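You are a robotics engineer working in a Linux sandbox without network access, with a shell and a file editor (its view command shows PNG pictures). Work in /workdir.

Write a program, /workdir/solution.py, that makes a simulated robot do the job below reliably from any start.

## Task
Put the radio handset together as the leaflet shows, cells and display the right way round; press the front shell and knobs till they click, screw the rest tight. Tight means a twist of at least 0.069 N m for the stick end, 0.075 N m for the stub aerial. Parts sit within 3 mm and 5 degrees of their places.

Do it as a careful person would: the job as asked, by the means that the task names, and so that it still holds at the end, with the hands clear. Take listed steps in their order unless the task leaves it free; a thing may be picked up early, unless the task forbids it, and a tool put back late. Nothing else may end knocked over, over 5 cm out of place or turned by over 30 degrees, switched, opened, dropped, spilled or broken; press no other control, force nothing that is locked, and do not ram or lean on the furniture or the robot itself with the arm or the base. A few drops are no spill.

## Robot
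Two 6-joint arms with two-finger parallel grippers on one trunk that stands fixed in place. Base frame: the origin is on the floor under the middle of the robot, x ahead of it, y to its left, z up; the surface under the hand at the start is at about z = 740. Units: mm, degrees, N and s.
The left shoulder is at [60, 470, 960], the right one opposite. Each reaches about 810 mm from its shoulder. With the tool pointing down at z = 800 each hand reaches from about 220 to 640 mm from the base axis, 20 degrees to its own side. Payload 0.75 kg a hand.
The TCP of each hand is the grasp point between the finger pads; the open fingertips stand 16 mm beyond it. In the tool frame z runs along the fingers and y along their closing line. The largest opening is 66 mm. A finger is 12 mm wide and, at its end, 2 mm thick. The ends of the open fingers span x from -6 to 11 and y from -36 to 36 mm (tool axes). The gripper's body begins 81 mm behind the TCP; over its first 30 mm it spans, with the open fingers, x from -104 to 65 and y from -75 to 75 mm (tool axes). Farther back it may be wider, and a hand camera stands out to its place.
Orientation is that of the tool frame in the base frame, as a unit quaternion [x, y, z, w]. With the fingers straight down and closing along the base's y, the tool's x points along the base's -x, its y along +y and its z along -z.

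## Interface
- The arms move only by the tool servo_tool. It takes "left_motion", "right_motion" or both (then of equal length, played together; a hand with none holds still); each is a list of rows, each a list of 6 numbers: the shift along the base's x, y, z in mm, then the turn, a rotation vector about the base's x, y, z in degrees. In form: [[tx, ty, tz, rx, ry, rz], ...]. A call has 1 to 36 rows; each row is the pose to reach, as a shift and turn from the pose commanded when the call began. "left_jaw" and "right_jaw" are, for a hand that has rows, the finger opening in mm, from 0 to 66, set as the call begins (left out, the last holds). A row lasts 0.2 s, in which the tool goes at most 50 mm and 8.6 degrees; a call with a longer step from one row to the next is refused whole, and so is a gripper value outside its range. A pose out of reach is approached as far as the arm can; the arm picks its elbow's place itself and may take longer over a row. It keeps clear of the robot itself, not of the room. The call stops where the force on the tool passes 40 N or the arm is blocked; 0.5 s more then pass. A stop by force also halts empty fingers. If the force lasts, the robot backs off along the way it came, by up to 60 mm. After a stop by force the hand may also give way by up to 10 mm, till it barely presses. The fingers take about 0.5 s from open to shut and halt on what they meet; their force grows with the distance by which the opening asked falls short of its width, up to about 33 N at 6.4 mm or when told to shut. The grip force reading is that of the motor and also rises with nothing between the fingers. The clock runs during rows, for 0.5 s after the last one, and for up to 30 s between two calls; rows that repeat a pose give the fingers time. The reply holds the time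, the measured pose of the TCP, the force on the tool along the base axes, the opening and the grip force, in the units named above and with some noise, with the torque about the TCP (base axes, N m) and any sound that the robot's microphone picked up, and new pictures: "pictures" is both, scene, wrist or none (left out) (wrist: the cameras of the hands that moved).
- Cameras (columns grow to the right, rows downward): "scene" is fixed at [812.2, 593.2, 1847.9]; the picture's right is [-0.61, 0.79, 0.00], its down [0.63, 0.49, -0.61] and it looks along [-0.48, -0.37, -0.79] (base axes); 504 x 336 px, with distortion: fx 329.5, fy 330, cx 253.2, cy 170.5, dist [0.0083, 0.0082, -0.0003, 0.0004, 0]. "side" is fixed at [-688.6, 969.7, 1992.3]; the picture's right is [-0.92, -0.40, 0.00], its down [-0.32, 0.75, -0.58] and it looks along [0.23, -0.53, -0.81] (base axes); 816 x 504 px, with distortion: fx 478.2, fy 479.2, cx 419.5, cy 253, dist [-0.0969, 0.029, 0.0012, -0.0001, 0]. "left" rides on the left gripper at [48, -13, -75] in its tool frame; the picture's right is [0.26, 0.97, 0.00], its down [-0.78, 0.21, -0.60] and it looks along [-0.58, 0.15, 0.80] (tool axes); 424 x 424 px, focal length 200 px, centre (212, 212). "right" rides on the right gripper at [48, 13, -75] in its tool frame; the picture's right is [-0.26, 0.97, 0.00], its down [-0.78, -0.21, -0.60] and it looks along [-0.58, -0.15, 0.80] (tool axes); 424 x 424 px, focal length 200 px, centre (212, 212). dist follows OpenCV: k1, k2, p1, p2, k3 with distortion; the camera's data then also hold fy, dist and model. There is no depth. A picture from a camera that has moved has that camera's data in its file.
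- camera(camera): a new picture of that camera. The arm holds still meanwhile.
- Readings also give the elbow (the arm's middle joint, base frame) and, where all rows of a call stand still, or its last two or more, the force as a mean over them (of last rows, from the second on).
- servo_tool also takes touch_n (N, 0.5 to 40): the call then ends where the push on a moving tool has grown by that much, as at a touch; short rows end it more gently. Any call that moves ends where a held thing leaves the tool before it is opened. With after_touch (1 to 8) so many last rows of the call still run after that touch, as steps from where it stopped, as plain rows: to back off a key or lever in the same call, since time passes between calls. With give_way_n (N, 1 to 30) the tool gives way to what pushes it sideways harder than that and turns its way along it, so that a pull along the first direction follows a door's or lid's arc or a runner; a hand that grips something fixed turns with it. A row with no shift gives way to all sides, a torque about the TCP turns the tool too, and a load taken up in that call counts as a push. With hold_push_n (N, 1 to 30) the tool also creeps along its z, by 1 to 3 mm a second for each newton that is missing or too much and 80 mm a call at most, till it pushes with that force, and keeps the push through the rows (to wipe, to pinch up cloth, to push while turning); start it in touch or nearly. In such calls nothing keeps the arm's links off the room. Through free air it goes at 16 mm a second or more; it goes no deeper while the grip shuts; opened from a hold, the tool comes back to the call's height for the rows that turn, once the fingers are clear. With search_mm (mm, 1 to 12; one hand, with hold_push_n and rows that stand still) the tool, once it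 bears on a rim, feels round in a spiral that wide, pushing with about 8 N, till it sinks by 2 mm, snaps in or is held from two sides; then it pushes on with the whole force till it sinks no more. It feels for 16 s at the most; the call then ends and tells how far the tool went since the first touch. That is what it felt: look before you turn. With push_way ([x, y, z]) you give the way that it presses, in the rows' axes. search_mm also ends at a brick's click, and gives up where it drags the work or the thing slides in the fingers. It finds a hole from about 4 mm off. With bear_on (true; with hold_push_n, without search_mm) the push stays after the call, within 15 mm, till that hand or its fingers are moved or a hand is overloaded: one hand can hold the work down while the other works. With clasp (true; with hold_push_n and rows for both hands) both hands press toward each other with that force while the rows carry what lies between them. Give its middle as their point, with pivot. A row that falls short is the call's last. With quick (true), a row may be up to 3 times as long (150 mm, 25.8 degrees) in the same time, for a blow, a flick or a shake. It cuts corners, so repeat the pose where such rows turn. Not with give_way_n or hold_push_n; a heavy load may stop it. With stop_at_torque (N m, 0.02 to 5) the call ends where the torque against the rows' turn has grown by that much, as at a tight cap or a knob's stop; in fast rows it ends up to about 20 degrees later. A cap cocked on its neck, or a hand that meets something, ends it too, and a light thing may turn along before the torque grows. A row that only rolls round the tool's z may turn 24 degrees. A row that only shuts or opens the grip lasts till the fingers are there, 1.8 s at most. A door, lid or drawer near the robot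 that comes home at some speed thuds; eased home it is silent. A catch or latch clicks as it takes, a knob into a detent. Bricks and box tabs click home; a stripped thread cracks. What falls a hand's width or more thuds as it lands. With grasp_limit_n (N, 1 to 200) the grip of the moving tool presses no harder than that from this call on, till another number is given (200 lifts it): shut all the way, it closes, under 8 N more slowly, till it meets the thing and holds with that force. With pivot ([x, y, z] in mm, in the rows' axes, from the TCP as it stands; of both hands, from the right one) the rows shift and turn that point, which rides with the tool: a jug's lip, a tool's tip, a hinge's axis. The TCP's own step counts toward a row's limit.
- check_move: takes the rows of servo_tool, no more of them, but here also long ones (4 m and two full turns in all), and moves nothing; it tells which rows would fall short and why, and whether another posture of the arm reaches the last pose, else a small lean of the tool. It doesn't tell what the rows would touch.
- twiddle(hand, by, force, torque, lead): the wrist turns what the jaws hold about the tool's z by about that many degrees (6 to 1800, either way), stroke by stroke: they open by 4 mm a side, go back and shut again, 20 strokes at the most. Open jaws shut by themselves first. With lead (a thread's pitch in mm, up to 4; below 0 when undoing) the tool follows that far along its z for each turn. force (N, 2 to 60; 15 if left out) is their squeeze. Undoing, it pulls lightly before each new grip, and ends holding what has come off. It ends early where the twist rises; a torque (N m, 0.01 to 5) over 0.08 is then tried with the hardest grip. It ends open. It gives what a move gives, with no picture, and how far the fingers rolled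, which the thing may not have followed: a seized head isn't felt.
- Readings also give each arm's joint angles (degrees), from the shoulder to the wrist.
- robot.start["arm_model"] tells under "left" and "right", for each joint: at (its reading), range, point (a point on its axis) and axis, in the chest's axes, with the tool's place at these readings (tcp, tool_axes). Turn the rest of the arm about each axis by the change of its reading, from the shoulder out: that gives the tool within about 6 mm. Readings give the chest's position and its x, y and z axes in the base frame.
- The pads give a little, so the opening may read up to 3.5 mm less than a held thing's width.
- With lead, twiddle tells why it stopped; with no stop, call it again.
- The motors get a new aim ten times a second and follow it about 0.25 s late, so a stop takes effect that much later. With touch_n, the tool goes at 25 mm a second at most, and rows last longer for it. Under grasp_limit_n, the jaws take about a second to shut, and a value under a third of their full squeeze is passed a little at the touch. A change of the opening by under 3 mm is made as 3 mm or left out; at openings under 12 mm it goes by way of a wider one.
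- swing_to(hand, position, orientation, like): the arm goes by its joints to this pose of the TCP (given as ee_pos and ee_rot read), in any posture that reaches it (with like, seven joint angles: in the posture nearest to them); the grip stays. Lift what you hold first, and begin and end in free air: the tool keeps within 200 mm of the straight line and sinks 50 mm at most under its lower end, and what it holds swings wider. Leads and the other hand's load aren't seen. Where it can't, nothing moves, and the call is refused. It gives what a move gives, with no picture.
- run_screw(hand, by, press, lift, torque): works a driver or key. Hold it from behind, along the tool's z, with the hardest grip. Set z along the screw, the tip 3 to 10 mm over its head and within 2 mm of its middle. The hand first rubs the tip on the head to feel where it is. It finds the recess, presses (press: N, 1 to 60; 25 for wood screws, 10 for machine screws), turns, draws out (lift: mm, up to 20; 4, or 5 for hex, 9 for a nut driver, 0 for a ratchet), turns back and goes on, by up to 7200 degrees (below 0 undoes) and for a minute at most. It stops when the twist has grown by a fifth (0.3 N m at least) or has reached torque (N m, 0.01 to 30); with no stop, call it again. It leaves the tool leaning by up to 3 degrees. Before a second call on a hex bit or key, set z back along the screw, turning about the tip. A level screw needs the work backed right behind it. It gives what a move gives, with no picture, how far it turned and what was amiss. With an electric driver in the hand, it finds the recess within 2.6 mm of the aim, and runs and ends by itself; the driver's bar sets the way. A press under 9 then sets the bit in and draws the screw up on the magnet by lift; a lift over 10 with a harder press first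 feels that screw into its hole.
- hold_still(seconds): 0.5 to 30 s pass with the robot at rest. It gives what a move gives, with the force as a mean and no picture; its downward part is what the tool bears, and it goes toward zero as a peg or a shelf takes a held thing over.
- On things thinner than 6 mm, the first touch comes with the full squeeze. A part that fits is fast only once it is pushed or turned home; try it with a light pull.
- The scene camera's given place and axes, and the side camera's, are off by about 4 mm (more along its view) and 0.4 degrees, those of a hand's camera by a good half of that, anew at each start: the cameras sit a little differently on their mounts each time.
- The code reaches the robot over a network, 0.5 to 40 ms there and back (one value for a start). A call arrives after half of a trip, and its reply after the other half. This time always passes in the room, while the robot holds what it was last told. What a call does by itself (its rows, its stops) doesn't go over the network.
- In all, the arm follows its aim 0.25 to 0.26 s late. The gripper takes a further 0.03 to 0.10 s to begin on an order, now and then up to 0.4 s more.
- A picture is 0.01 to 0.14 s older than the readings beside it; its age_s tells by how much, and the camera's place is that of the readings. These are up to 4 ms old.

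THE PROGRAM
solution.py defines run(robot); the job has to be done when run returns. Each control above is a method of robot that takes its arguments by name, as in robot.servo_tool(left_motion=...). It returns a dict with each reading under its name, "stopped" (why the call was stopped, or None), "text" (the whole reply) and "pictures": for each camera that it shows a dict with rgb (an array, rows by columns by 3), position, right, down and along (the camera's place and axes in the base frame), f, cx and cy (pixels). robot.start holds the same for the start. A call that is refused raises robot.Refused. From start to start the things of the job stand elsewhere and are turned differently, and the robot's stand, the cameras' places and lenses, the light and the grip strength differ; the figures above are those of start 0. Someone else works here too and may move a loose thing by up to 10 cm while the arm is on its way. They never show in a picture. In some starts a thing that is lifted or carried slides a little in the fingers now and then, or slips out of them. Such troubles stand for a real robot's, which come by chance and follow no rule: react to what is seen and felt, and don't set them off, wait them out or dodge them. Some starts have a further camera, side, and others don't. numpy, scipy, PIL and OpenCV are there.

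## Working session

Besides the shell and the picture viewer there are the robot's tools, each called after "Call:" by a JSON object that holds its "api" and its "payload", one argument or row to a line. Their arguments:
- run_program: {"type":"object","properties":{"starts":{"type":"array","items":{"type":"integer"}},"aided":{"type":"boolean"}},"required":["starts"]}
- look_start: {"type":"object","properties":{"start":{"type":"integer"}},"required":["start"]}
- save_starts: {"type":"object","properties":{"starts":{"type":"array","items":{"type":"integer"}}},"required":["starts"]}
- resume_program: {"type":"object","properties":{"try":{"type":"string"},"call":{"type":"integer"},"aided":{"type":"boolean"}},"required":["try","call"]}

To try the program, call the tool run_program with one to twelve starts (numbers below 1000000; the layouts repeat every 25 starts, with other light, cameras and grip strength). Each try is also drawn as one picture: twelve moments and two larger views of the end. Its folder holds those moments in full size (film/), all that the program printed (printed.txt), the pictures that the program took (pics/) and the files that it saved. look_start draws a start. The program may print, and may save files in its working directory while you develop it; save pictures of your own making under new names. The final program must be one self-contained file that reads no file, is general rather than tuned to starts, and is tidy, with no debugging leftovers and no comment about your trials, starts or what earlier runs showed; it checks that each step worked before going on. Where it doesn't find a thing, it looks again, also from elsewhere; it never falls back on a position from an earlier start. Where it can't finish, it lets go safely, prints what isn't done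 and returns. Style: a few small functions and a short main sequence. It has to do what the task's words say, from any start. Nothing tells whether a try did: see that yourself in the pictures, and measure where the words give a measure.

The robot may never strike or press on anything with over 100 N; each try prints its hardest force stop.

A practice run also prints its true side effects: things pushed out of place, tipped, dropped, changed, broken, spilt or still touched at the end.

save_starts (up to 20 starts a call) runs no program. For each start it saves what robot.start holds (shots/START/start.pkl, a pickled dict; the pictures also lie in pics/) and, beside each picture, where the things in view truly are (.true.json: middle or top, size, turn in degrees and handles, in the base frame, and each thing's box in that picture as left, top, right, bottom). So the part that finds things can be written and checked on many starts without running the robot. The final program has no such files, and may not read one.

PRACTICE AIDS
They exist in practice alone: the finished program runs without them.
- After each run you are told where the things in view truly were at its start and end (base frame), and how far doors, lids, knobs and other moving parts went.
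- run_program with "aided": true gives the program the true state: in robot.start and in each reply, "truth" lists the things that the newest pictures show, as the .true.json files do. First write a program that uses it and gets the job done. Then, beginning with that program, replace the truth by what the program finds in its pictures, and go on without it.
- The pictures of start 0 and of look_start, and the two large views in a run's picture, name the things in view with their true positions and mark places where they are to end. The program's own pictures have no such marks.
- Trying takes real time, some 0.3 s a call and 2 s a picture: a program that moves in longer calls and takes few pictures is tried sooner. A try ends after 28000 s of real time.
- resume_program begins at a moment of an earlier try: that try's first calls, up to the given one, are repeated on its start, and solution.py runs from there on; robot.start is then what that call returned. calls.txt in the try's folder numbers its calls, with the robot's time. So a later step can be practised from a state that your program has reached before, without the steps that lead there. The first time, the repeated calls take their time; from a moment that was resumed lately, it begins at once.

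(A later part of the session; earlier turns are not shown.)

View /workdir/v/a.png

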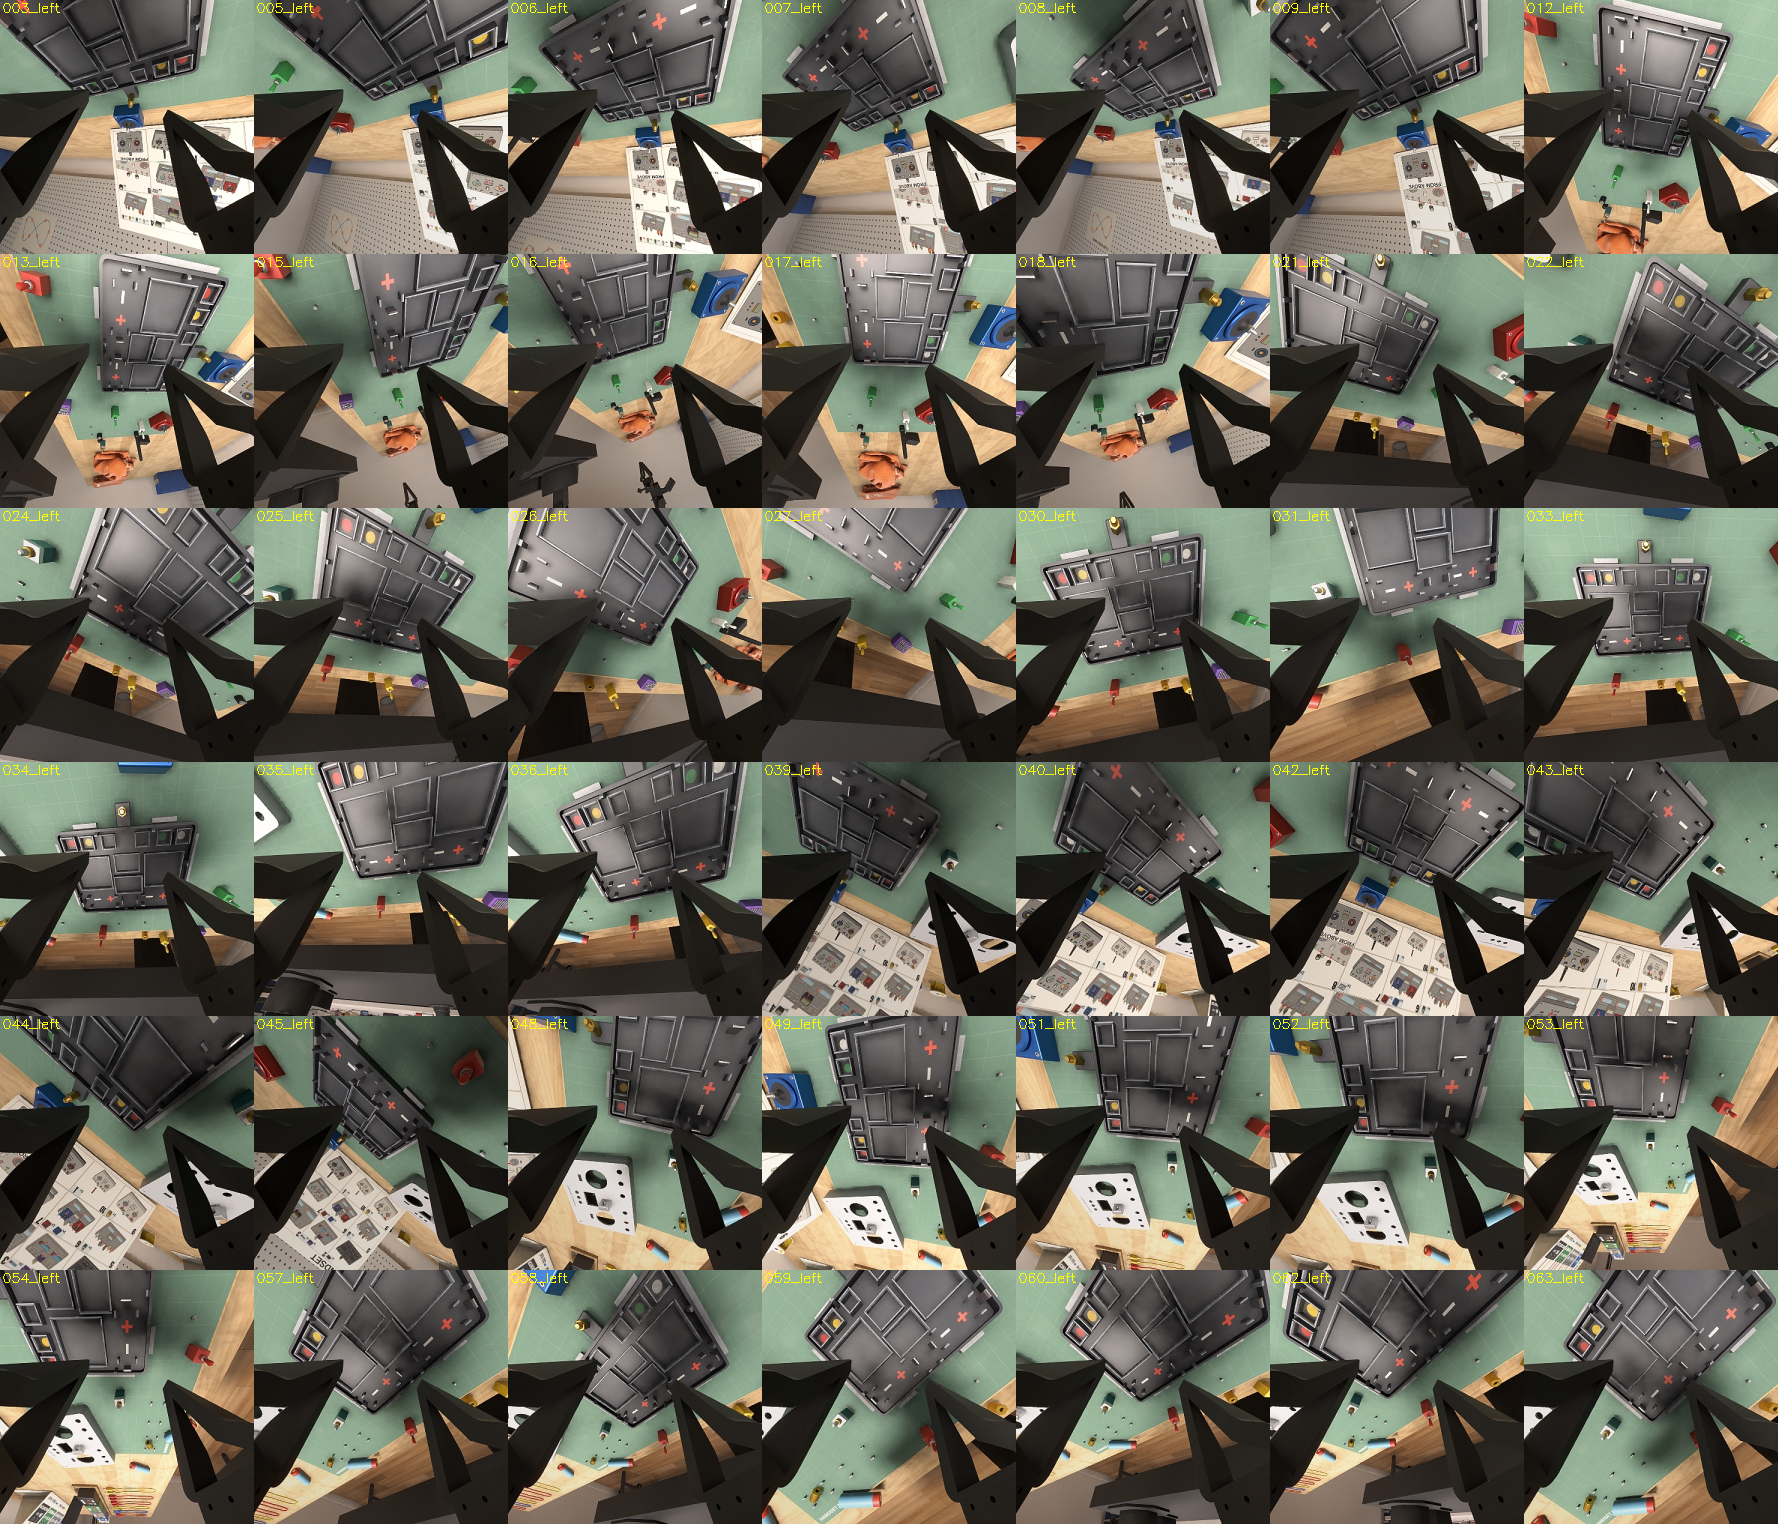

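```bash
cd /workdir; cat > tools/ba.py <<'E'
import sys; sys.path.insert(0,'/workdir/tools')
from dev import *
import cv2
from scipy.optimize import least_squares
from scipy.sparse import lil_matrix
np.set_printoptions(linewidth=200,suppress=True,precision=2)
def cam(c):
    R=np.array([c['right'],c['down'],c['along']]).T; U,_,V=np.linalg.svd(R); return np.array(c['position'],float),U@V
F=200.4;CX=211.5
def run_ba(L,h,zs=(757,)):
    V=[r for r in L if r['pictures'] and h in r['pictures']]
    ims=[r['pictures'][h]['rgb'] for r in V]; cams=[cam(r['pictures'][h]) for r in V]
    med=np.max([cv2.GaussianBlur(i.max(2),(0,0),1.5) for i in ims],0); mask=cv2.erode((med>95).astype('u1'),np.ones((9,9)))
    sift=cv2.SIFT_create(contrastThreshold=0.015); Fe=[]
    s=0.5
    for im,(p,R) in zip(ims,cams):
        g=cv2.cvtColor(im,cv2.COLOR_RGB2GRAY); g=(np.sqrt(g/255.)*255).astype('u1')
        c=p+R[:,2]*100; x0,y0=c[0]-250,c[1]-250
        X,Y=np.meshgrid(x0+np.arange(1000)*s,y0+np.arange(1000)*s); d=(np.dstack([X,Y,X*0+zs[0]])-p)@R
        u=(F*d[...,0]/d[...,2]+CX).astype('f4'); v=(F*d[...,1]/d[...,2]+CX).astype('f4'); u[d[...,2]<20]=-50; u[d[...,2]>260]=-50
        o=cv2.remap(g,u,v,cv2.INTER_CUBIC); m=cv2.erode(cv2.remap(mask,u,v,cv2.INTER_NEAREST),np.ones((13,13)))
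        k,de=sift.detectAndCompute(o,m); pt=np.array([a.pt for a in k])-0.25; sz=np.array([a.size for a in k]); ang=np.array([a.angle for a in k]); ok=sz<16
        W=np.c_[x0+pt[:,0]*s,y0+pt[:,1]*s,np.full(len(pt),zs[0])]; d=(W-p)@R
        de=np.sqrt(de/de.sum(1,keepdims=True))
        Fe.append((W[ok],(d[:,:2]/d[:,2:])[ok],de[ok],ang[ok]))
    M=[]
    for i in range(len(V)):
        for j in range(i):
            a,b=Fe[i],Fe[j]; S=a[2]@b[2].T; D=np.linalg.norm(a[0][:,None]-b[0],axis=2); S[D>25]=0; S[np.abs((a[3][:,None]-b[3]+180)%360-180)>25]=0
            bi=S.argmax(1); bj=S.argmax(0); ii=np.nonzero((bj[bi]==np.arange(len(bi)))&(S.max(1)>0.93))[0]
            if len(ii)<12: continue
            H,inl=cv2.findHomography(a[0][ii,:2],b[0][bi[ii],:2],cv2.RANSAC,1.5)
            if H is None or inl.sum()<10: continue
            ii=ii[inl[:,0]>0]; M+=[(i,j,*a[1][k],*b[1][bi[k]]) for k in ii]
    M=np.array(M); print(len(M),'matches'); return V,cams,M
def solve(cams,M,z=757):
    n=len(cams); I,J=M[:,0].astype(int),M[:,1].astype(int); A=np.c_[M[:,2:4],np.ones(len(M))]; Bv=np.c_[M[:,4:6],np.ones(len(M))]
    P0=np.array([c[0] for c in cams]); R0=np.array([c[1] for c in cams])
    def poses(x):
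        x=x.reshape(n,6); return P0+x[:,:3],Rot.from_rotvec(x[:,3:],degrees=True).as_matrix()@R0
    def f(x):
        P,R=poses(x); a=np.einsum('nij,nj->ni',R[I],A); b=np.einsum('nij,nj->ni',R[J],Bv)
        a/=np.linalg.norm(a,axis=1)[:,None]; b/=np.linalg.norm(b,axis=1)[:,None]
        t=P[J]-P[I]; nn=np.cross(a,b); ep=(t*nn).sum(1)/(np.linalg.norm(np.cross(t,a),axis=1)+np.linalg.norm(np.cross(t,b),axis=1))*2*F
        pa=P[I]+a*((z-P[I][:,2])/a[:,2])[:,None]; pb=P[J]+b*((z-P[J][:,2])/b[:,2])[:,None]
        return np.r_[np.c_[ep,(pa-pb)[:,:2]*0.5].ravel(),x*0.05]
    S=lil_matrix((3*len(M)+6*n,6*n))
    for k in range(len(M)): S[3*k:3*k+3,6*I[k]:6*I[k]+6]=1; S[3*k:3*k+3,6*J[k]:6*J[k]+6]=1
    S[3*len(M):]=np.eye(6*n)
    x=np.zeros(6*n)
    for fs in (3,0.4):
        r=least_squares(f,x,jac_sparsity=S,loss='soft_l1' if fs>1 else 'cauchy',f_scale=fs,max_nfev=60,x_scale='jac',tr_options=dict(atol=1e-10,btol=1e-10)); x=r.x
    print('median ep',np.median(abs(r.fun[:3*len(M):3])))
    return poses(x),x.reshape(n,6)
if __name__=='__main__':
    L=pickle.load(open(sys.argv[1]+'/log.pkl','rb')); h=sys.argv[2]
    V,cams,M=run_ba(L,h); (P,R),x=solve(cams,M)
    for i,r in enumerate(V):
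        Rt=Rot.from_quat(r[h+'_ee_rot']).as_matrix()
        tcp=P[i]+R[i]@cams[i][1].T@(r[h+'_ee_pos']-cams[i][0])
        print(i,((M[:,0]==i)|(M[:,1]==i)).sum(),'cam',x[i,:3].round(1),'tcp',(tcp-r[h+'_ee_pos']).round(1),'rot',x[i,3:].round(1),'toolrot',(Rt.T@x[i,3:]).round(1),np.round(r[h+'_joint angles']))
    pickle.dump((V,P,R),open(sys.argv[1]+'/ba.pkl','wb'))
E
time python3 tools/ba.py runs/006_start2 left
```

```text
16157 matches
median ep 0.19225444457182975
0 959 cam [  22.7  -31.8 -133.5] tcp [  20.7  -32.2 -136.1] rot [ 0.3  2.1 -0.5] toolrot [1.1 1.8 0. ] [41. 32.  0. 89. -4. 33.  8.]
1 904 cam [  17.9   -1.  -123.2] tcp [  15.7   -1.2 -125.8] rot [ 0.4  2.3 -0.5] toolrot [ 1.5  1.7 -0.3] [ 42.  37.   0.  82.   8.  33. -14.]
2 897 cam [  59.3   -7.9 -133.7] tcp [  57.3   -8.2 -135.8] rot [ 0.3  1.8 -0.4] toolrot [0.9 1.7 0.1] [46. 33.  0. 87. -6. 41. 15.]
3 1314 cam [  31.2  -51.3 -149.6] tcp [  29.   -50.7 -151.7] rot [ 0.8  1.9 -0.2] toolrot [ 0.9  1.8 -0.1] [ 39.  32.   0.  84.   4.  50. -10.]
4 622 cam [  72.3  -64.1 -133.5] tcp [  70.   -64.6 -136. ] rot [ 0.2  2.3 -0.7] toolrot [ 1.7  1.6 -0.1] [ 41.  22.   0. 106.  11.  25. -17.]
5 1366 cam [   8.7  -14.9 -138.6] tcp [   6.7  -14.2 -140.7] rot [ 0.7  1.8 -0.1] toolrot [ 0.7  1.8 -0.1] [41. 41.  0. 71.  2. 54. -4.]
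6 935 cam [ -17.5  -30.  -155.8] tcp [ -19.1  -28.4 -156.8] rot [1.2 1.3 0.3] toolrot [ 1.5  1.1 -0.4] [ 42.  51.   0.  52.   1.  83. -53.]
7 1123 cam [  40.2  -47.8 -155.6] tcp [  38.   -47.  -156.8] rot [ 0.7  1.7 -0.2] toolrot [1.8 0.5 0.1] [ 46.  31.   0.  86.  -1.  54. -51.]
8 706 cam [  55.9  -37.  -129.5] tcp [  53.4  -36.6 -130.1] rot [ 0.3  2.  -0.4] toolrot [ 2.  -0.5 -0.1] [ 49.  28.   0.  98.   4.  35. -68.]
9 876 cam [   5.3  -35.7 -156.7] tcp [   3.   -35.3 -157.6] rot [ 0.5  2.1 -0.3] toolrot [ 2.1 -0.4 -0.3] [ 44.  29.   0.  90.   9.  35. -75.]
10 547 cam [  -3.8   20.3 -178. ] tcp [  -4.8   21.5 -178.8] rot [0.9 1.2 0.6] toolrot [ 1.3  0.7 -0.7] [ 48.  52.   0.  43.   1.  84. -56.]
11 642 cam [ -12.1   -7.2 -110.9] tcp [ -14.6   -6.9 -112.1] rot [ 0.4  2.1 -0.4] toolrot [ 2.1 -0.1 -0.1] [ 45.  41.   0.  78.  -1.  36. -57.]
12 549 cam [ -78.2   43.5 -168.8] tcp [ -79.5   44.1 -168.3] rot [0.9 1.2 0.6] toolrot [ 1.  -1.  -0.7] [  45.   55.    0.   40.    1.   79. -128.]
13 400 cam [ -67.8  -41.1 -135.3] tcp [ -69.2  -39.4 -134.9] rot [1.4 1.1 0.1] toolrot [ 1.6 -0.8 -0.2] [  39.   44.    0.   68.    1.   70. -129.]
14 487 cam [ -39.3  -20.6 -137.8] tcp [ -40.7  -19.3 -137.2] rot [1.  1.2 0.1] toolrot [ 1.3 -0.8 -0.1] [  43.   44.    0.   67.    0.   72. -120.]
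15 831 cam [ -55.3  -23.8 -151.6] tcp [ -57.4  -22.7 -150.9] rot [0.8 1.6 0. ] toolrot [ 1.  -1.5 -0.2] [  41.   38.    0.   76.    3.   58. -134.]
16 1095 cam [   7.8  -25.2 -137. ] tcp [   4.5  -24.9 -136.6] rot [ 0.1  2.1 -0.7] toolrot [ 0.8 -2.1  0. ] [  48.   29.    0.  100.  -11.   24. -102.]
17 84 cam [  39.8   43.5 -169.2] tcp [  27.1   50.6 -166. ] rot [ 5.2  9.4 -0.7] toolrot [ 7.9 -7.4  0.2] [  56.   35.    0.   77.   -3.   57. -104.]
18 857 cam [ -63.    34.7 -156.5] tcp [ -65.    35.8 -155.6] rot [0.8 1.4 0. ] toolrot [ 0.1 -1.6 -0.1] [  44.   43.    0.   68.    0.   59. -161.]
19 719 cam [  26.1  -55.1 -149.2] tcp [  23.1  -54.4 -148.4] rot [ 0.2  1.9 -0.7] toolrot [-0.8 -1.9  0.2] [  44.   20.    0.  114.    0.   22. -161.]
20 773 cam [ -74.9   21.5 -177.7] tcp [ -76.9   22.7 -176.9] rot [0.9 1.4 0.1] toolrot [ 0.5 -1.5 -0.1] [  43.   42.    0.   64.   -2.   63. -152.]
21 430 cam [-105.7   37.3 -164.4] tcp [-107.    38.4 -163.5] rot [1.2 0.9 0.6] toolrot [ 0.8 -1.3 -0.6] [  42.   58.    0.   36.   -0.   85. -159.]
22 806 cam [ -53.6   15.6 -158.2] tcp [ -55.    16.8 -156.9] rot [1.2 1.1 0.2] toolrot [ 0.6 -1.5 -0.2] [  43.   45.    0.   60.   -0.   81. -164.]
23 883 cam [ -68.5   29.9 -149.1] tcp [ -69.9   31.1 -147.8] rot [1.1 1.1 0.2] toolrot [ 0.3 -1.5 -0.2] [  42.   48.    0.   58.   -0.   76. -170.]
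24 1079 cam [  63.5  -32.9 -159.2] tcp [  61.2  -32.5 -161. ] rot [ 0.6  1.9 -0.4] toolrot [-0.9  1.9  0.1] [39. 25.  0. 97.  5. 42. 45.]
25 961 cam [  36.7   46.9 -155.9] tcp [  34.8   47.9 -156.6] rot [0.7 1.5 0. ] toolrot [-1.2  1.  -0.1] [44. 41.  0. 69. -0. 65. 69.]
26 893 cam [  17.4   46.5 -170.7] tcp [  15.5   47.6 -172. ] rot [0.8 1.5 0.2] toolrot [-1.   1.3 -0.3] [43. 43.  0. 62.  2. 66. 50.]
27 1029 cam [  11.1   30.3 -151. ] tcp [   9.2   32.1 -150.9] rot [1.2 1.3 0.3] toolrot [-1.6  0.8 -0.3] [41. 50.  0. 54.  0. 83. 61.]
28 814 cam [  14.9  -29.2 -121.9] tcp [  11.8  -29.4 -124.7] rot [ 0.4  2.8 -0.6] toolrot [-1.5  2.5  0. ] [36. 32.  0. 96.  0. 29. 60.]
29 541 cam [ 117.4  -16.9 -125.7] tcp [ 115.3  -18.4 -128.3] rot [-0.3  2.2 -1. ] toolrot [-0.4  2.4  0.1] [ 47.  20.   0. 117. -20.  12.  86.]
30 404 cam [ -21.8  -10.6 -156.5] tcp [ -24.    -9.7 -156.4] rot [ 0.6  1.6 -0.4] toolrot [-1.8 -0.3  0.3] [ 37.  31.   0.  91.  -0.  41. 120.]
31 911 cam [  10.1   54.2 -158.3] tcp [   7.8   54.9 -158.4] rot [ 0.5  1.7 -0.2] toolrot [-1.8  0.1 -0. ] [ 44.  35.   0.  82.   2.  48. 112.]
32 617 cam [ -13.    20.6 -154.4] tcp [ -15.    21.6 -154.1] rot [ 0.7  1.6 -0.2] toolrot [-1.7 -0.3  0.1] [ 40.  36.   0.  81.   1.  54. 115.]
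33 393 cam [  -6.7    2.7 -134.3] tcp [  -8.7    3.4 -134.3] rot [ 0.6  1.6 -0.4] toolrot [-1.8 -0.   0.2] [ 38.  34.   0.  89.   4.  44. 109.]
34 561 cam [   7.1   25.  -162.8] tcp [   5.5   26.3 -161.8] rot [1.  1.3 0. ] toolrot [-1.5 -0.7  0. ] [ 42.  36.   0.  76.   0.  70. 120.]
35 460 cam [  28.6   13.9 -149.3] tcp [  27.1   14.9 -148.6] rot [ 0.8  1.4 -0.3] toolrot [-1.5 -0.4  0.3] [ 42.  32.   0.  86.   0.  61. 116.]
36 916 cam [ -24.3   43.8 -148.6] tcp [ -26.3   44.8 -147.4] rot [ 0.7  1.5 -0.1] toolrot [-1.  -1.3  0. ] [ 44.  39.   0.  74.  -0.  61. 162.]
37 431 cam [ -70.8   78.2 -151.9] tcp [ -72.    79.4 -150.7] rot [1.1 0.6 0.5] toolrot [-0.  -1.3 -0.5] [ 44.  56.   0.  41.   0.  83. 162.]
38 958 cam [  15.4   -8.4 -149.9] tcp [  12.6   -8.2 -149.6] rot [ 0.   1.9 -0.8] toolrot [-1.8 -0.9  0.2] [ 44.  25.   0. 106.  -7.  24. 171.]
39 951 cam [ -43.6   35.4 -149.2] tcp [ -45.2   36.5 -147.8] rot [0.9 1.2 0.1] toolrot [-0.5 -1.4 -0.1] [ 43.  44.   0.  64.   0.  74. 166.]
40 648 cam [ -18.7   46.4 -135.1] tcp [ -20.    47.5 -133.7] rot [0.9 1.1 0. ] toolrot [-0.6 -1.3  0. ] [ 45.  44.   0.  67.   0.  75. 160.]
41 942 cam [   2.3   -4.5 -141.5] tcp [  -0.5   -4.  -141. ] rot [ 0.2  2.  -0.7] toolrot [-1.8 -1.1  0.2] [ 42.  28.   0. 102.   0.  27. 160.]
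real	2m41.537s
user	4m9.049s
sys	0m6.275s
```

```bash
cd /workdir; python3 - <<'E'
s=open('tools/ba.py').read()
a=s.index('def solve'); b=s.index("if __name__")
s=s[:a]+'''def solve(cams,M,z=757):
    n=len(cams); I,J=M[:,0].astype(int),M[:,1].astype(int); A=np.c_[M[:,2:4],np.ones(len(M))]; Bv=np.c_[M[:,4:6],np.ones(len(M))]
    P0=np.array([c[0] for c in cams]); R0=np.array([c[1] for c in cams])
    def poses(x): return P0+x[:,:3],Rot.from_rotvec(x[:,3:],degrees=True).as_matrix()@R0
    def f(xi,xj):
        Pi,Ri=poses(xi); Pj,Rj=poses(xj); Pi,Ri,Pj,Rj=Pi[I],Ri[I],Pj[J],Rj[J]
        a=np.einsum('nij,nj->ni',Ri,A); b=np.einsum('nij,nj->ni',Rj,Bv)
        a/=np.linalg.norm(a,axis=1)[:,None]; b/=np.linalg.norm(b,axis=1)[:,None]
        t=Pj-Pi; nn=np.cross(a,b); ep=(t*nn).sum(1)/(np.linalg.norm(np.cross(t,a),axis=1)+np.linalg.norm(np.cross(t,b),axis=1))*2*F
        pa=Pi+a*((z-Pi[:,2])/a[:,2])[:,None]-Pj; pa/=np.linalg.norm(pa,axis=1)[:,None]
        return np.c_[ep,(pa-b)*F*0.15]
    x=np.zeros((n,6))
    for fs in [10,5,3,2,1,1,.5,.5,.4,.4,.4,.4]:
        r=f(x,x); Jm=np.zeros((len(M),4,12))
        for k in range(6):
            e=np.eye(6)[k]*1e-3; Jm[...,k]=(f(x+e,x)-r)/1e-3; Jm[...,6+k]=(f(x,x+e)-r)/1e-3
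        w=1/(1+(r/fs)**2); H=np.zeros((6*n,6*n)); g=np.zeros(6*n); idx=np.c_[6*I[:,None]+np.arange(6),6*J[:,None]+np.arange(6)]
        np.add.at(H,(idx[:,:,None],idx[:,None,:]),np.einsum('nra,nr,nrb->nab',Jm,w,Jm)); np.add.at(g,idx,np.einsum('nra,nr->na',Jm,w*r))
        lam=0.02; H+=lam*np.eye(6*n); g+=lam*x.ravel(); x-=np.linalg.solve(H,g).reshape(n,6)
    print('median ep',np.median(abs(r[:,0])))
    return poses(x),x
'''+s[b:]
open('tools/ba.py','w').write(s)
E
time python3 tools/ba.py runs/006_start2 left | cut -c1-150
```

```text
16157 matches
median ep 0.19146568562024716
0 959 cam [-1.1 -0.4  0.7] tcp [-3.9 -1.3 -2.7] rot [ 0.2  2.8 -0.9] toolrot [1.7 2.4 0.1] [41. 32.  0. 89. -4. 33.  8.]
1 904 cam [-2.4 -1.   0.4] tcp [-5.5 -1.5 -2.9] rot [ 0.4  3.  -0.8] toolrot [ 2.2  2.2 -0.3] [ 42.  37.   0.  82.   8.  33. -14.]
2 897 cam [-1.5 -0.5  3.3] tcp [-4.5 -1.2  0.3] rot [ 0.2  2.6 -0.8] toolrot [1.5 2.3 0.3] [46. 33.  0. 87. -6. 41. 15.]
3 1314 cam [0.6 1.1 1.3] tcp [-2.7  1.4 -1.5] rot [ 0.7  2.6 -0.5] toolrot [1.5 2.3 0.2] [ 39.  32.   0.  84.   4.  50. -10.]
4 622 cam [-1.7  1.2  4.7] tcp [-5.2  0.4  1.4] rot [ 0.3  3.1 -1. ] toolrot [ 2.4  2.2 -0.1] [ 41.  22.   0. 106.  11.  25. -17.]
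5 1366 cam [-0.6 -0.5 -0.4] tcp [-3.6 -0.1 -3.1] rot [ 0.7  2.5 -0.4] toolrot [1.3 2.2 0.1] [41. 41.  0. 71.  2. 54. -4.]
6 935 cam [ 0.6  0.3 -1.1] tcp [-2.2  1.9 -2. ] rot [ 1.2  2.1 -0. ] toolrot [2.2 1.  0. ] [ 42.  51.   0.  52.   1.  83. -53.]
7 1123 cam [0.6 0.5 3. ] tcp [-2.9  1.3  1.8] rot [ 0.7  2.4 -0.5] toolrot [2.5 0.3 0.4] [ 46.  31.   0.  86.  -1.  54. -51.]
8 706 cam [-2.7  0.6  3.6] tcp [-6.4  0.9  3.1] rot [ 0.3  2.8 -0.8] toolrot [ 2.7 -0.9  0. ] [ 49.  28.   0.  98.   4.  35. -68.]
9 876 cam [-0.5  0.2  0.7] tcp [-3.8  0.5 -0.3] rot [ 0.5  2.7 -0.7] toolrot [ 2.7 -0.7 -0.3] [ 44.  29.   0.  90.   9.  35. -75.]
10 547 cam [ 0.8 -0.1  0.7] tcp [-1.6  1.  -0.1] rot [0.8 2.  0.3] toolrot [ 2.2  0.3 -0.3] [ 48.  52.   0.  43.   1.  84. -56.]
11 642 cam [-3.6 -1.3 -1. ] tcp [-7.2 -1.2 -2.4] rot [ 0.4  2.8 -0.8] toolrot [ 2.9 -0.4  0. ] [ 45.  41.   0.  78.  -1.  36. -57.]
12 549 cam [ 0.9 -0.  -3.8] tcp [-1.5  1.  -2.7] rot [0.9 1.9 0.2] toolrot [ 1.1 -1.8 -0.3] [  45.   55.    0.   40.    1.   79. -128.]
13 400 cam [ 0.2  0.8 -3.8] tcp [-2.3  2.8 -2.8] rot [ 1.4  1.9 -0.3] toolrot [ 1.7 -1.5  0.3] [  39.   44.    0.   68.    1.   70. -129.]
14 487 cam [-0.1  0.8 -1.9] tcp [-2.7  2.4 -0.7] rot [ 1.   1.9 -0.3] toolrot [ 1.6 -1.5  0.3] [  43.   44.    0.   67.    0.   72. -120.]
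15 831 cam [ 1.   1.  -3.3] tcp [-2.2  2.3 -2. ] rot [ 0.8  2.3 -0.3] toolrot [ 1.1 -2.2  0.1] [  41.   38.    0.   76.    3.   58. -134.]
16 1095 cam [-2.1 -1.3  1.3] tcp [-6.7 -0.9  1.9] rot [ 0.1  2.9 -1.1] toolrot [ 1.  -2.9  0.1] [  48.   29.    0.  100.  -11.   24. -102.]
17 84 cam [0.4 1.3 4.5] tcp [-3.1  1.4  6. ] rot [-0.1  2.5 -0.4] toolrot [ 0.7 -2.4  0. ] [  56.   35.    0.   77.   -3.   57. -104.]
18 857 cam [ 0.8 -0.5 -3.6] tcp [-2.2  0.7 -2.1] rot [ 0.7  2.1 -0.3] toolrot [-0.3 -2.2  0.1] [  44.   43.    0.   68.    0.   59. -161.]
19 719 cam [-1.2  0.3  2.4] tcp [-5.3  1.2  3.6] rot [ 0.2  2.6 -1.1] toolrot [-1.2 -2.6  0.3] [  44.   20.    0.  114.    0.   22. -161.]
20 773 cam [ 2.5 -0.3 -3.6] tcp [-0.5  1.  -2.3] rot [ 0.8  2.1 -0.3] toolrot [ 0.2 -2.3  0.2] [  43.   42.    0.   64.   -2.   63. -152.]
21 430 cam [ 1.1 -0.4 -5.4] tcp [-1.   0.9 -3.9] rot [1.2 1.6 0.3] toolrot [ 0.5 -1.9 -0.3] [  42.   58.    0.   36.   -0.   85. -159.]
22 806 cam [ 2.3  0.5 -2.6] tcp [ 0.3  2.2 -0.6] rot [ 1.2  1.8 -0.2] toolrot [ 0.3 -2.1  0.3] [  43.   45.    0.   60.   -0.   81. -164.]
23 883 cam [ 1.3  0.2 -4.1] tcp [-1.   1.6 -2.3] rot [ 1.   1.8 -0.2] toolrot [-0.1 -2.1  0.2] [  42.   48.    0.   58.   -0.   76. -170.]
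24 1079 cam [1.1 0.9 3.6] tcp [-2.1  0.9  1. ] rot [ 0.6  2.7 -0.8] toolrot [-1.   2.7  0.3] [39. 25.  0. 97.  5. 42. 45.]
25 961 cam [ 0.8 -0.8  0.8] tcp [-1.9 -0.1 -0.4] rot [ 0.7  2.2 -0.3] toolrot [-1.5  1.8  0.2] [44. 41.  0. 69. -0. 65. 69.]
26 893 cam [ 1.4 -0.9 -0.2] tcp [-1.5 -0.2 -2.2] rot [ 0.7  2.3 -0.2] toolrot [-1.   2.2 -0.1] [43. 43.  0. 62.  2. 66. 50.]
27 1029 cam [ 1.2 -0.7 -2.2] tcp [-1.4  0.8 -2.6] rot [ 1.2  2.  -0.1] toolrot [-1.8  1.5  0.1] [41. 50.  0. 54.  0. 83. 61.]
28 814 cam [-0.4 -0.6  0.6] tcp [-4.1 -1.3 -2.9] rot [ 0.3  3.4 -1. ] toolrot [-1.6  3.2  0.2] [36. 32.  0. 96.  0. 29. 60.]
29 541 cam [-4.4 -0.3  8.2] tcp [-7.5 -2.3  4.6] rot [-0.3  3.  -1.4] toolrot [-0.6  3.3  0.1] [ 47.  20.   0. 117. -20.  12.  86.]
30 404 cam [ 0.9 -0.4 -2.6] tcp [-2.   0.4 -2.6] rot [ 0.7  2.3 -0.8] toolrot [-2.5 -0.2  0.5] [ 37.  31.   0.  91.  -0.  41. 120.]
31 911 cam [ 0.2 -0.9  0.1] tcp [-3.  -0.4 -0.3] rot [ 0.4  2.5 -0.6] toolrot [-2.5  0.5  0.1] [ 44.  35.   0.  82.   2.  48. 112.]
32 617 cam [ 1.3  0.1 -2.2] tcp [-1.5  0.9 -2. ] rot [ 0.6  2.3 -0.6] toolrot [-2.4  0.   0.4] [ 40.  36.   0.  81.   1.  54. 115.]
33 393 cam [-0.9  0.4 -2.2] tcp [-3.8  0.9 -2.3] rot [ 0.5  2.4 -0.8] toolrot [-2.5  0.3  0.4] [ 38.  34.   0.  89.   4.  44. 109.]
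34 561 cam [ 2.7  0.5 -0.9] tcp [0.3 1.7 0.2] rot [ 0.9  2.  -0.3] toolrot [-2.2 -0.5  0.4] [ 42.  36.   0.  76.   0.  70. 120.]
35 460 cam [1.4 0.9 0.8] tcp [-0.9  1.8  1.4] rot [ 0.7  2.2 -0.6] toolrot [-2.3 -0.1  0.6] [ 42.  32.   0.  86.   0.  61. 116.]
36 916 cam [ 0.6  0.1 -1.4] tcp [-2.2  1.1  0.1] rot [ 0.6  2.2 -0.4] toolrot [-1.7 -1.5  0.3] [ 44.  39.   0.  74.  -0.  61. 162.]
37 431 cam [-0.3 -1.  -3.7] tcp [-2.   0.2 -2.4] rot [1.  1.2 0.2] toolrot [-0.6 -1.5 -0.2] [ 44.  56.   0.  41.   0.  83. 162.]
38 958 cam [-0.9 -0.6  1.6] tcp [-4.9 -0.4  2. ] rot [-0.   2.7 -1.1] toolrot [-2.6 -1.3  0.3] [ 44.  25.   0. 106.  -7.  24. 171.]
39 951 cam [ 1.4  0.7 -3.1] tcp [-0.8  1.9 -1.2] rot [ 0.9  1.9 -0.2] toolrot [-1.1 -1.8  0.3] [ 43.  44.   0.  64.   0.  74. 166.]
40 648 cam [ 0.   0.5 -1.7] tcp [-1.9  1.7  0.2] rot [ 0.8  1.8 -0.3] toolrot [-1.3 -1.5  0.4] [ 45.  44.   0.  67.   0.  75. 160.]
41 942 cam [-1.3 -0.4  0.2] tcp [-5.3  0.1  0.7] rot [ 0.2  2.8 -1. ] toolrot [-2.6 -1.4  0.3] [ 42.  28.   0. 102.   0.  27. 160.]
real	1m32.295s
user	2m40.926s
sys	0m4.443s
```

```bash
cd /workdir; cat > tools/fitk.py <<'E'
import sys; sys.path.insert(0,'/workdir/tools')
from ba import *
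V,P,R=pickle.load(open(sys.argv[1]+'/ba.pkl','rb')); h=sys.argv[2]
c0=[cam(r['pictures'][h]) for r in V]
Rt=[Rot.from_quat(r[h+'_ee_rot']).as_matrix() for r in V]
mp=np.array([a.T@(c[0]-r[h+'_ee_pos']) for a,c,r in zip(Rt,c0,V)]); mr=Rot.from_matrix([a.T@c[1] for a,c in zip(Rt,c0)]).mean().as_matrix()
print(mp.mean(0),mp.std(0)); print(np.round(mr,4).tolist()); mp=mp.mean(0)
Q=np.array([ik(h,c[0]-c[1]@mr.T@mp,c[1]@mr.T) for c in c0])
Qc=np.array([ik(h,*r['cmd'][1:]) for r in V])
def lever(q):
    s=SG[h]; A=Rz(s*q[0]); p,Rr=fk(h,q); e=SH[h]+A@Ry(q[1]+OFF)@[0,0,L1]; w=p-Rr[:,2]*L3; com=w+Rr[:,2]*100
    B=A@Ry(q[1]+q[3]); g=np.array([0,0,-1.])
    return np.array([np.cross(w-SH[h],g)@A[:,1],np.cross(e-SH[h],g)@A[:,1],np.cross(w-e,g)@A[:,1],np.cross(com-w,g)@B[:,2]*s,np.cross(com-w,g)@(B@Rz(s*q[4]))[:,1],np.cross(Rr[:,0]*100,g)@Rr[:,2]*s,np.cross(Rr[:,0]*100,g)@(B@Rz(s*q[4]))[:,1],np.cross(Rr[:,0]*100,g)@B[:,2]*s])/100
T=np.array([lever(q) for q in Q])
def f(x,use):
    o=[]
    for i,q in enumerate(Q):
        d=np.zeros(7); d[[0,1,3,4,5,6]]=x[:6]
        if use>0:
            t=T[i]; d[1]+=x[6]*t[1]+x[7]*(t[2]+t[4]*.5); d[3]+=x[8]*(t[2]+t[4]*.5); d[4]+=x[9]*t[3]; d[5]+=x[10]*t[4]+x[23]*t[6]; d[6]+=x[11]*t[5]
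        if use>1: d[[0,1,3,4,5,6]]+=x[24:30]*(Qc[i]-q)[[0,1,3,4,5,6]]
        p,Rr=fk(h,q+d); pc=p+Rr@(mp+x[12:15]); Rc=Rr@rv(x[15:18])@mr
        Pw=(P[i]-P.mean(0))*(1+x[18]/100)@rv([0,0,0]).T+P.mean(0)+x[19:22]
        o.append(np.r_[pc-Pw,2*Rot.from_matrix(Rc@R[i].T).as_rotvec(degrees=True)])
    return np.r_[np.ravel(o),x*0.05,x[15:18]*2]
for use in (0,1,2):
    r=least_squares(f,np.zeros(30),args=(use,),loss='soft_l1',f_scale=.5); e=r.fun[:6*len(Q)].reshape(-1,6); x=r.x
    print(use,'rms',e.std(0)/[1,1,1,2,2,2],'off',x[:6],'sag',x[6:12],x[23],'mount',x[12:18],'scale',x[18],'t',x[19:22],'bl',x[24:])
E
python3 tools/fitk.py runs/006_start2 left
```

```text
[ 47.68 -12.63 -74.97] [0.3  0.32 0.2 ]
[[0.2563, -0.7756, -0.5768], [0.9666, 0.2056, 0.153], [-0.0001, -0.5968, 0.8024]]
0 rms [1.24 1.4  1.41 0.45 0.41 0.5 ] off [ 0.93  2.79 -0.25  0.78 -0.39  0.28] sag [-0. -0.  0.  0.  0. -0.] 0.0 mount [-0.42 -0.74 -1.08  0.12  0.12  0.  ] scale -1.4019019845846523 t [ -7.65  -6.47 -22.59] bl [0. 0. 0. 0. 0. 0.]
1 rms [0.96 1.61 1.39 0.52 0.35 0.53] off [ 0.92  4.78  0.19  0.79 -1.22  0.26] sag [-0.28 -0.03 -0.29 -2.88 -0.13  1.43] 0.019693891104648732 mount [-0.13 -0.74 -1.39  0.15  0.14  0.  ] scale -1.0653398317832625 t [ -6.44  -7.65 -31.66] bl [0. 0. 0. 0. 0. 0.]
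2 rms [1.1  1.34 1.48 0.41 0.35 0.51] off [ 1.04  4.07 -0.25  0.47 -0.77  0.54] sag [-0.06 -0.24 -0.04 -0.75 -0.17  1.27] 0.2127184973322973 mount [ 0.53 -0.23 -1.07 -0.11  0.43 -0.  ] scale -1.0886839549724823 t [ -7.96  -7.76 -26.36] bl [-0.05  0.01  0.01 -1.06 -0.08 -0.77]
```

```bash
cd /workdir; cat > tools/fitk2.py <<'E'
exec(open('/workdir/tools/fitk.py').read().split('def f(x,use)')[0])
def fk2(q,W,D):
    s=SG[h]; r=lambda k: Rot.from_rotvec(W[k],degrees=True).as_matrix()
    A=r(0)@Rz(s*q[0])@r(1); U=A@Ry(q[1])@r(2); e=SH[h]+U@(Ry(OFF)@[0,0,L1]+D[0]); B=U@Ry(q[3])@r(3); w=e+B@([0,0,L2]+D[1])
    C=B@Rz(s*q[4])@r(4)@Ry(q[5])@r(5); R_=C@Rz(s*q[6])@r(6)
    return w+C@D[2]+R_@[0,0,L3],R_
def f(x,use):
    o=[]; W=x[:21].reshape(7,3); D=x[21:30].reshape(3,3)*(use>0)
    for i,q in enumerate(Q):
        Wi=W.copy()
        if use>1: t=T[i]; Wi[2,1]+=x[37]*t[1]+x[38]*t[2]; Wi[3,1]+=x[39]*t[2]; Wi[5,1]+=x[40]*t[4]; Wi[4,2]+=x[41]*t[3]
        p,Rr=fk2(q,Wi,D); pc=p+Rr@(mp+x[30:33]); Rc=Rr@mr
        Pw=(P[i]-P.mean(0))*(1+x[33]/100)+P.mean(0)+x[34:37]
        o.append(np.r_[pc-Pw,2*Rot.from_matrix(Rc@R[i].T).as_rotvec(degrees=True)])
    return np.r_[np.ravel(o),x[:34]*0.1,x[34:37]*.01,x[37:]*.3]
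for use in (0,1,2):
    r=least_squares(f,np.zeros(42),args=(use,),max_nfev=15); e=r.fun[:6*len(Q)].reshape(-1,6); x=r.x
    print(use,'rms',e.std(0)/[1,1,1,2,2,2],'\n',x[:21].reshape(7,3).T,x[21:30],'mount',x[30:33],x[33:])
E
python3 tools/fitk2.py runs/006_start2 left
```

```text
[ 47.68 -12.63 -74.97] [0.3  0.32 0.2 ]
[[0.2563, -0.7756, -0.5768], [0.9666, 0.2056, 0.153], [-0.0001, -0.5968, 0.8024]]
0 rms [0.35 0.25 0.29 0.11 0.15 0.04] 
 [[ 0.73 -0.07  0.12  0.59 -0.38  0.22  0.1 ]
 [ 4.83 -0.64 -0.64 -0.19 -0.19 -0.19  0.11]
 [-0.52 -0.52  0.36  1.11  1.11 -0.76 -0.76]] [-0.  0. -0.  0.  0. -0.  0. -0.  0.] mount [-0.64 -0.33 -0.49] [ -1.2   -7.99  -6.31 -22.7    0.     0.     0.     0.     0.  ]
1 rms [0.35 0.25 0.28 0.1  0.15 0.04] 
 [[ 0.81 -0.16  0.13  0.45 -0.25  0.2   0.1 ]
 [ 4.9  -0.69 -0.69 -0.44 -0.06 -0.06  0.11]
 [-0.51 -0.51  0.38  1.13  1.13 -0.75 -0.75]] [-0.37 -0.67 -1.6   1.44 -0.71 -1.19 -0.34  0.11 -0.49] mount [-0.84 -0.27 -0.49] [ -1.62  -9.73  -5.01 -22.74   0.     0.     0.     0.     0.  ]
2 rms [0.34 0.25 0.28 0.09 0.15 0.04] 
 [[ 0.89 -0.2   0.12  0.56 -0.37  0.19  0.1 ]
 [ 4.96 -0.79 -0.8  -0.02 -0.09 -0.1   0.1 ]
 [-0.52 -0.52  0.39  1.13  1.13 -0.78 -0.71]] [-0.45 -0.59 -1.54  1.01 -0.62 -1.31 -0.47  0.32 -0.22] mount [-0.77 -0.28 -0.22] [ -1.53  -9.58  -5.38 -23.09   0.01   0.06  -0.17   0.13   0.59]
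```

```bash
cd /workdir; cat > tools/gauge.py <<'E'
import sys; sys.path.insert(0,'/workdir/tools')
from ba import *
import json,glob,collections
V,P,R=pickle.load(open(sys.argv[1]+'/ba.pkl','rb')); h=sys.argv[2]
print(V[3]['truth'][:3])
O=collections.defaultdict(list)
for i,r in enumerate(V):
    for t in r['truth']:
        b=t.get('box') or t.get('boxes',{}).get(h)
        if b and min(b)>2 and max(b)<421: O[(t['name'],tuple(t['centre']))].append((i,b))
for k,l in O.items(): print(k,len(l))
E
python3 tools/gauge.py runs/006_start2 left; ls runs/006_start2/pics | head; cat runs/006_start2/pics/003_left.json
```

```text
[{'name': 'handset cell', 'centre': [383.0, 492.0, 749.0], 'size': [65.0, 18.0, 18.0], 'yaw': -31.0, 'tilt': 172, 'foot_top_z': [739.0, 759.0]}, {'name': 'handset cell', 'centre': [316.0, 293.0, 763.0], 'size': [65.0, 18.0, 18.0], 'yaw': -126.0, 'tilt': 0, 'foot_top_z': [754.0, 772.0]}, {'name': 'radio module', 'centre': [316.0, -56.0, 763.0], 'size': [32.0, 24.0, 19.0], 'yaw': -101.0, 'tilt': 0, 'foot_top_z': [754.0, 773.0]}]
000_left.json
000_left.png
000_right.json
000_right.png
000_scene.json
000_scene.png
000_side.json
000_side.png
003_left.json
003_left.png
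{"position": [417.0, 148.2, 896.1], "right": [0.3732, 0.92, -0.1196], "down": [0.4728, -0.0777, 0.8777], "along": [0.7982, -0.3841, -0.464], "f": 200.4, "cx": 212.0, "cy": 212.0, "age_s": 0.015}
```

```bash
cd /workdir; cat > tools/sweep.py <<'E'
import sys; sys.path.insert(0,'/workdir/tools')
from ba import *
def load(run,h):
    V,P,R=pickle.load(open(run+'/ba.pkl','rb')); ims=[r['pictures'][h]['rgb'] for r in V]
    med=np.max([cv2.GaussianBlur(i.max(2),(0,0),1.5) for i in ims],0); mask=cv2.erode((med>95).astype('u1'),np.ones((7,7)))
    return ims,mask,P,R
def stack(D,W,ang=60):
    ims,mask,P,R=D; S=[]
    for im,p,Rc in zip(ims,P,R):
        d=(W-p)@Rc; u=(F*d[...,0]/d[...,2]+CX).astype('f4'); v=(F*d[...,1]/d[...,2]+CX).astype('f4'); u[d[...,2]<20]=-50
        m=cv2.remap(mask,u,v,0)>0; r=W-p; m&=-r[...,2]/np.linalg.norm(r,axis=2)>np.cos(np.radians(ang))
        o=cv2.remap(im,u,v,cv2.INTER_CUBIC).astype('f4'); o[~m]=np.nan; S.append(o)
    return np.array(S)
if __name__=='__main__':
    import warnings; warnings.simplefilter('ignore')
    D=load('runs/006_start2','left'); s=0.22; out=[]
    for z in map(float,sys.argv[1:]):
        X,Y=np.meshgrid(np.arange(565,375,-s),np.arange(185,-20,-s),indexing='ij')
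        S=stack(D,np.dstack([X,Y,X*0+z]),30); o=np.nanmean(np.sqrt(S/255),0); o=np.nan_to_num(np.clip((o-.25)/.65,0,1))*255
        out.append(o.astype('u1')[...,::-1])
    cv2.imwrite('v/a.png',np.hstack(out))
E
python3 tools/sweep.py 756 764
```

```text
(no output)
```

View /workdir/v/a.png

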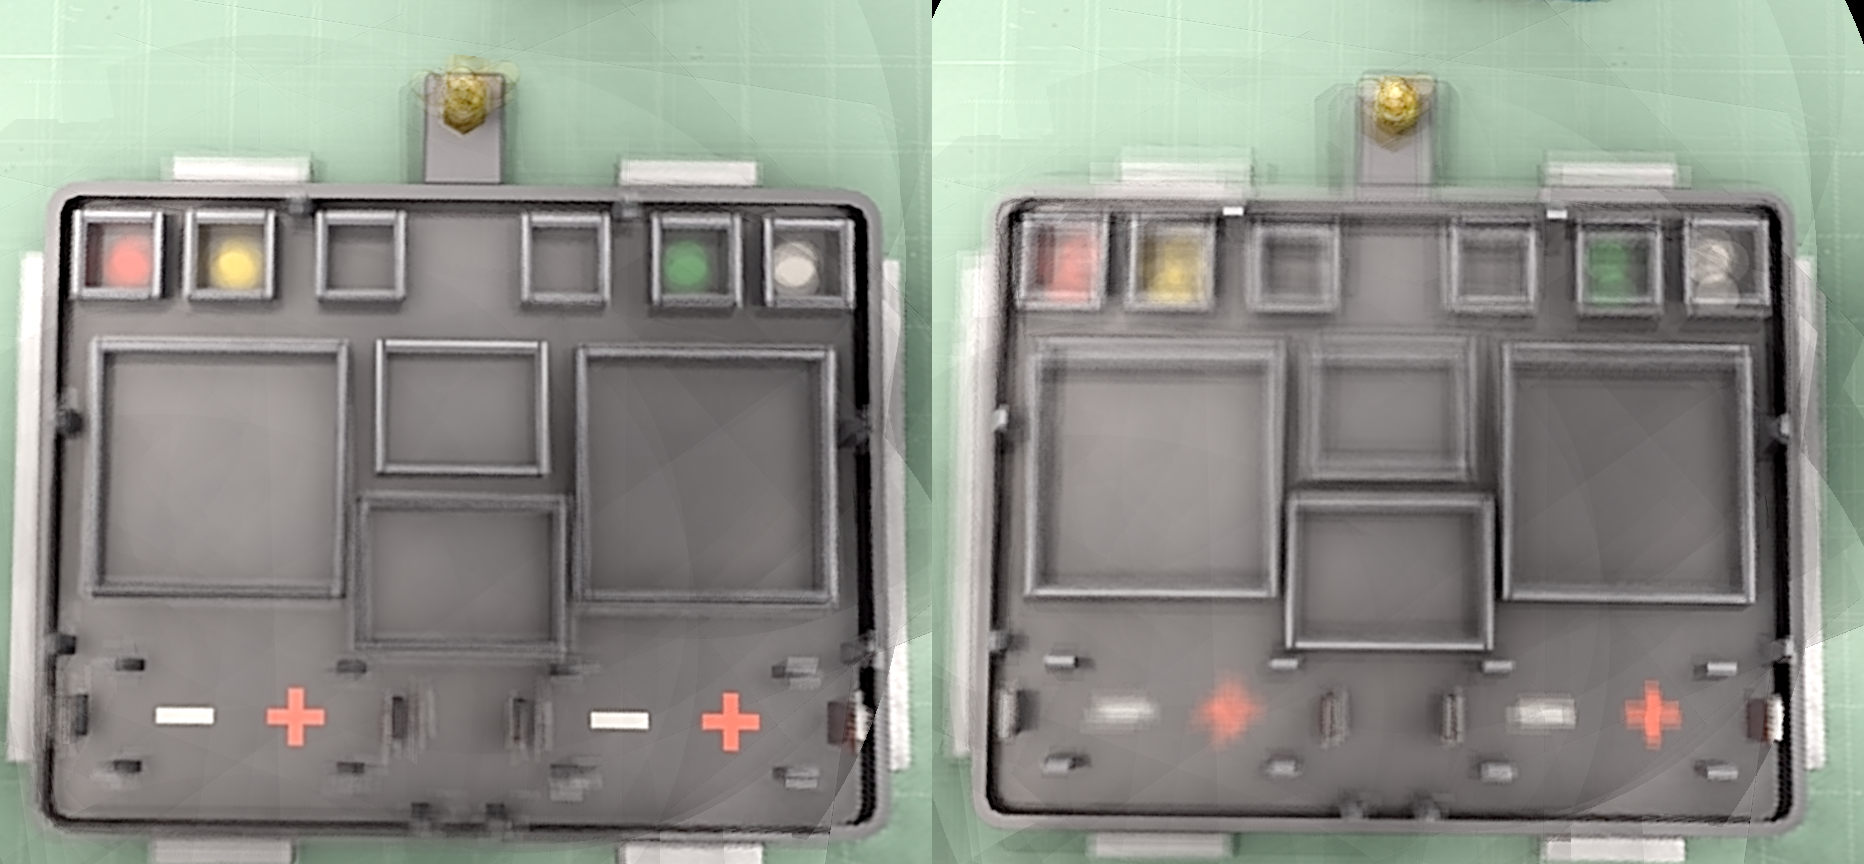

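```bash
cd /workdir; cat > tools/fitk3.py <<'E'
exec(open('/workdir/tools/fitk.py').read().split('def f(x,use)')[0])
def model(x,use):
    G=rv(x[30:33]); return (P-P.mean(0))*(1+x[18]/100)@G.T+P.mean(0)+x[19:22],G@R
def f(x,use):
    o=[]; Pw,Rw=model(x,use)
    for i,q in enumerate(Q):
        d=np.zeros(7); d[[0,1,3,4,5,6]]=x[:6]
        if use>0:
            t=T[i]; d[1]+=x[6]*t[1]+x[7]*(t[2]+t[4]*.5); d[3]+=x[8]*(t[2]+t[4]*.5); d[4]+=x[9]*t[3]; d[5]+=x[10]*t[4]+x[23]*t[6]; d[6]+=x[11]*t[5]
        if use>1: d[[0,1,3,4,5,6]]+=x[24:30]*(Qc[i]-q)[[0,1,3,4,5,6]]
        p,Rr=fk(h,q+d); pc=p+Rr@(mp+x[12:15]); Rc=Rr@rv(x[15:18])@mr
        o.append(np.r_[pc-Pw[i],2*Rot.from_matrix(Rc@Rw[i].T).as_rotvec(degrees=True)])
    w=np.full(33,.1); w[19:22]=.02; w[15:18]=2
    return np.r_[np.ravel(o),x*w]
for use in (0,1,2):
    r=least_squares(f,np.zeros(33),args=(use,),max_nfev=15); e=r.fun[:6*len(Q)].reshape(-1,6); x=r.x
    print(use,'rms',e.std(0)/[1,1,1,2,2,2],'off',x[:6],'sag',x[6:12],x[23].round(2),'mount',x[12:18],'scale',x[18].round(2),'t',x[19:22],'bl',x[24:30],'G',x[30:])
    if use==0: pickle.dump((V,*model(x,0)),open(sys.argv[1]+'/ba2.pkl','wb'))
E
python3 tools/fitk3.py runs/006_start2 left
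```

```text
[ 47.68 -12.63 -74.97] [0.3  0.32 0.2 ]
[[0.2563, -0.7756, -0.5768], [0.9666, 0.2056, 0.153], [-0.0001, -0.5968, 0.8024]]
0 rms [0.39 0.27 0.3  0.09 0.16 0.04] off [ 0.49 -1.2  -0.19 -2.14 -0.39  1.72] sag [-0.  0.  0.  0.  0. -0.] 0.0 mount [-0.4  -0.5  -0.59  0.09  0.11 -0.  ] scale -1.21 t [ 1.09 -2.11 13.18] bl [ 0. -0.  0. -0. -0. -0.] G [-0.7  -4.75  0.78]
1 rms [0.38 0.28 0.29 0.08 0.16 0.05] off [ 0.49 -1.05 -0.09 -2.14 -0.51  1.72] sag [-0.02 -0.03 -0.06 -0.68  0.16 -0.05] 0.01 mount [-0.34 -0.5  -0.28  0.09  0.11 -0.  ] scale -1.13 t [ 1.47 -2.48 13.15] bl [ 0.  0.  0.  0.  0. -0.] G [-0.81 -4.85  0.79]
2 rms [0.37 0.29 0.28 0.08 0.15 0.04] off [ 0.49 -0.99 -0.22 -2.14 -0.5   1.7 ] sag [-0.03 -0.03 -0.04 -0.72  0.15 -0.07] -0.0 mount [-0.47 -0.55 -0.4   0.1   0.1  -0.  ] scale -1.3 t [ 1.67 -2.59 13.09] bl [-0.06 -0.   -0.01  0.   -0.   -0.  ] G [-0.8  -4.85  0.77]
```

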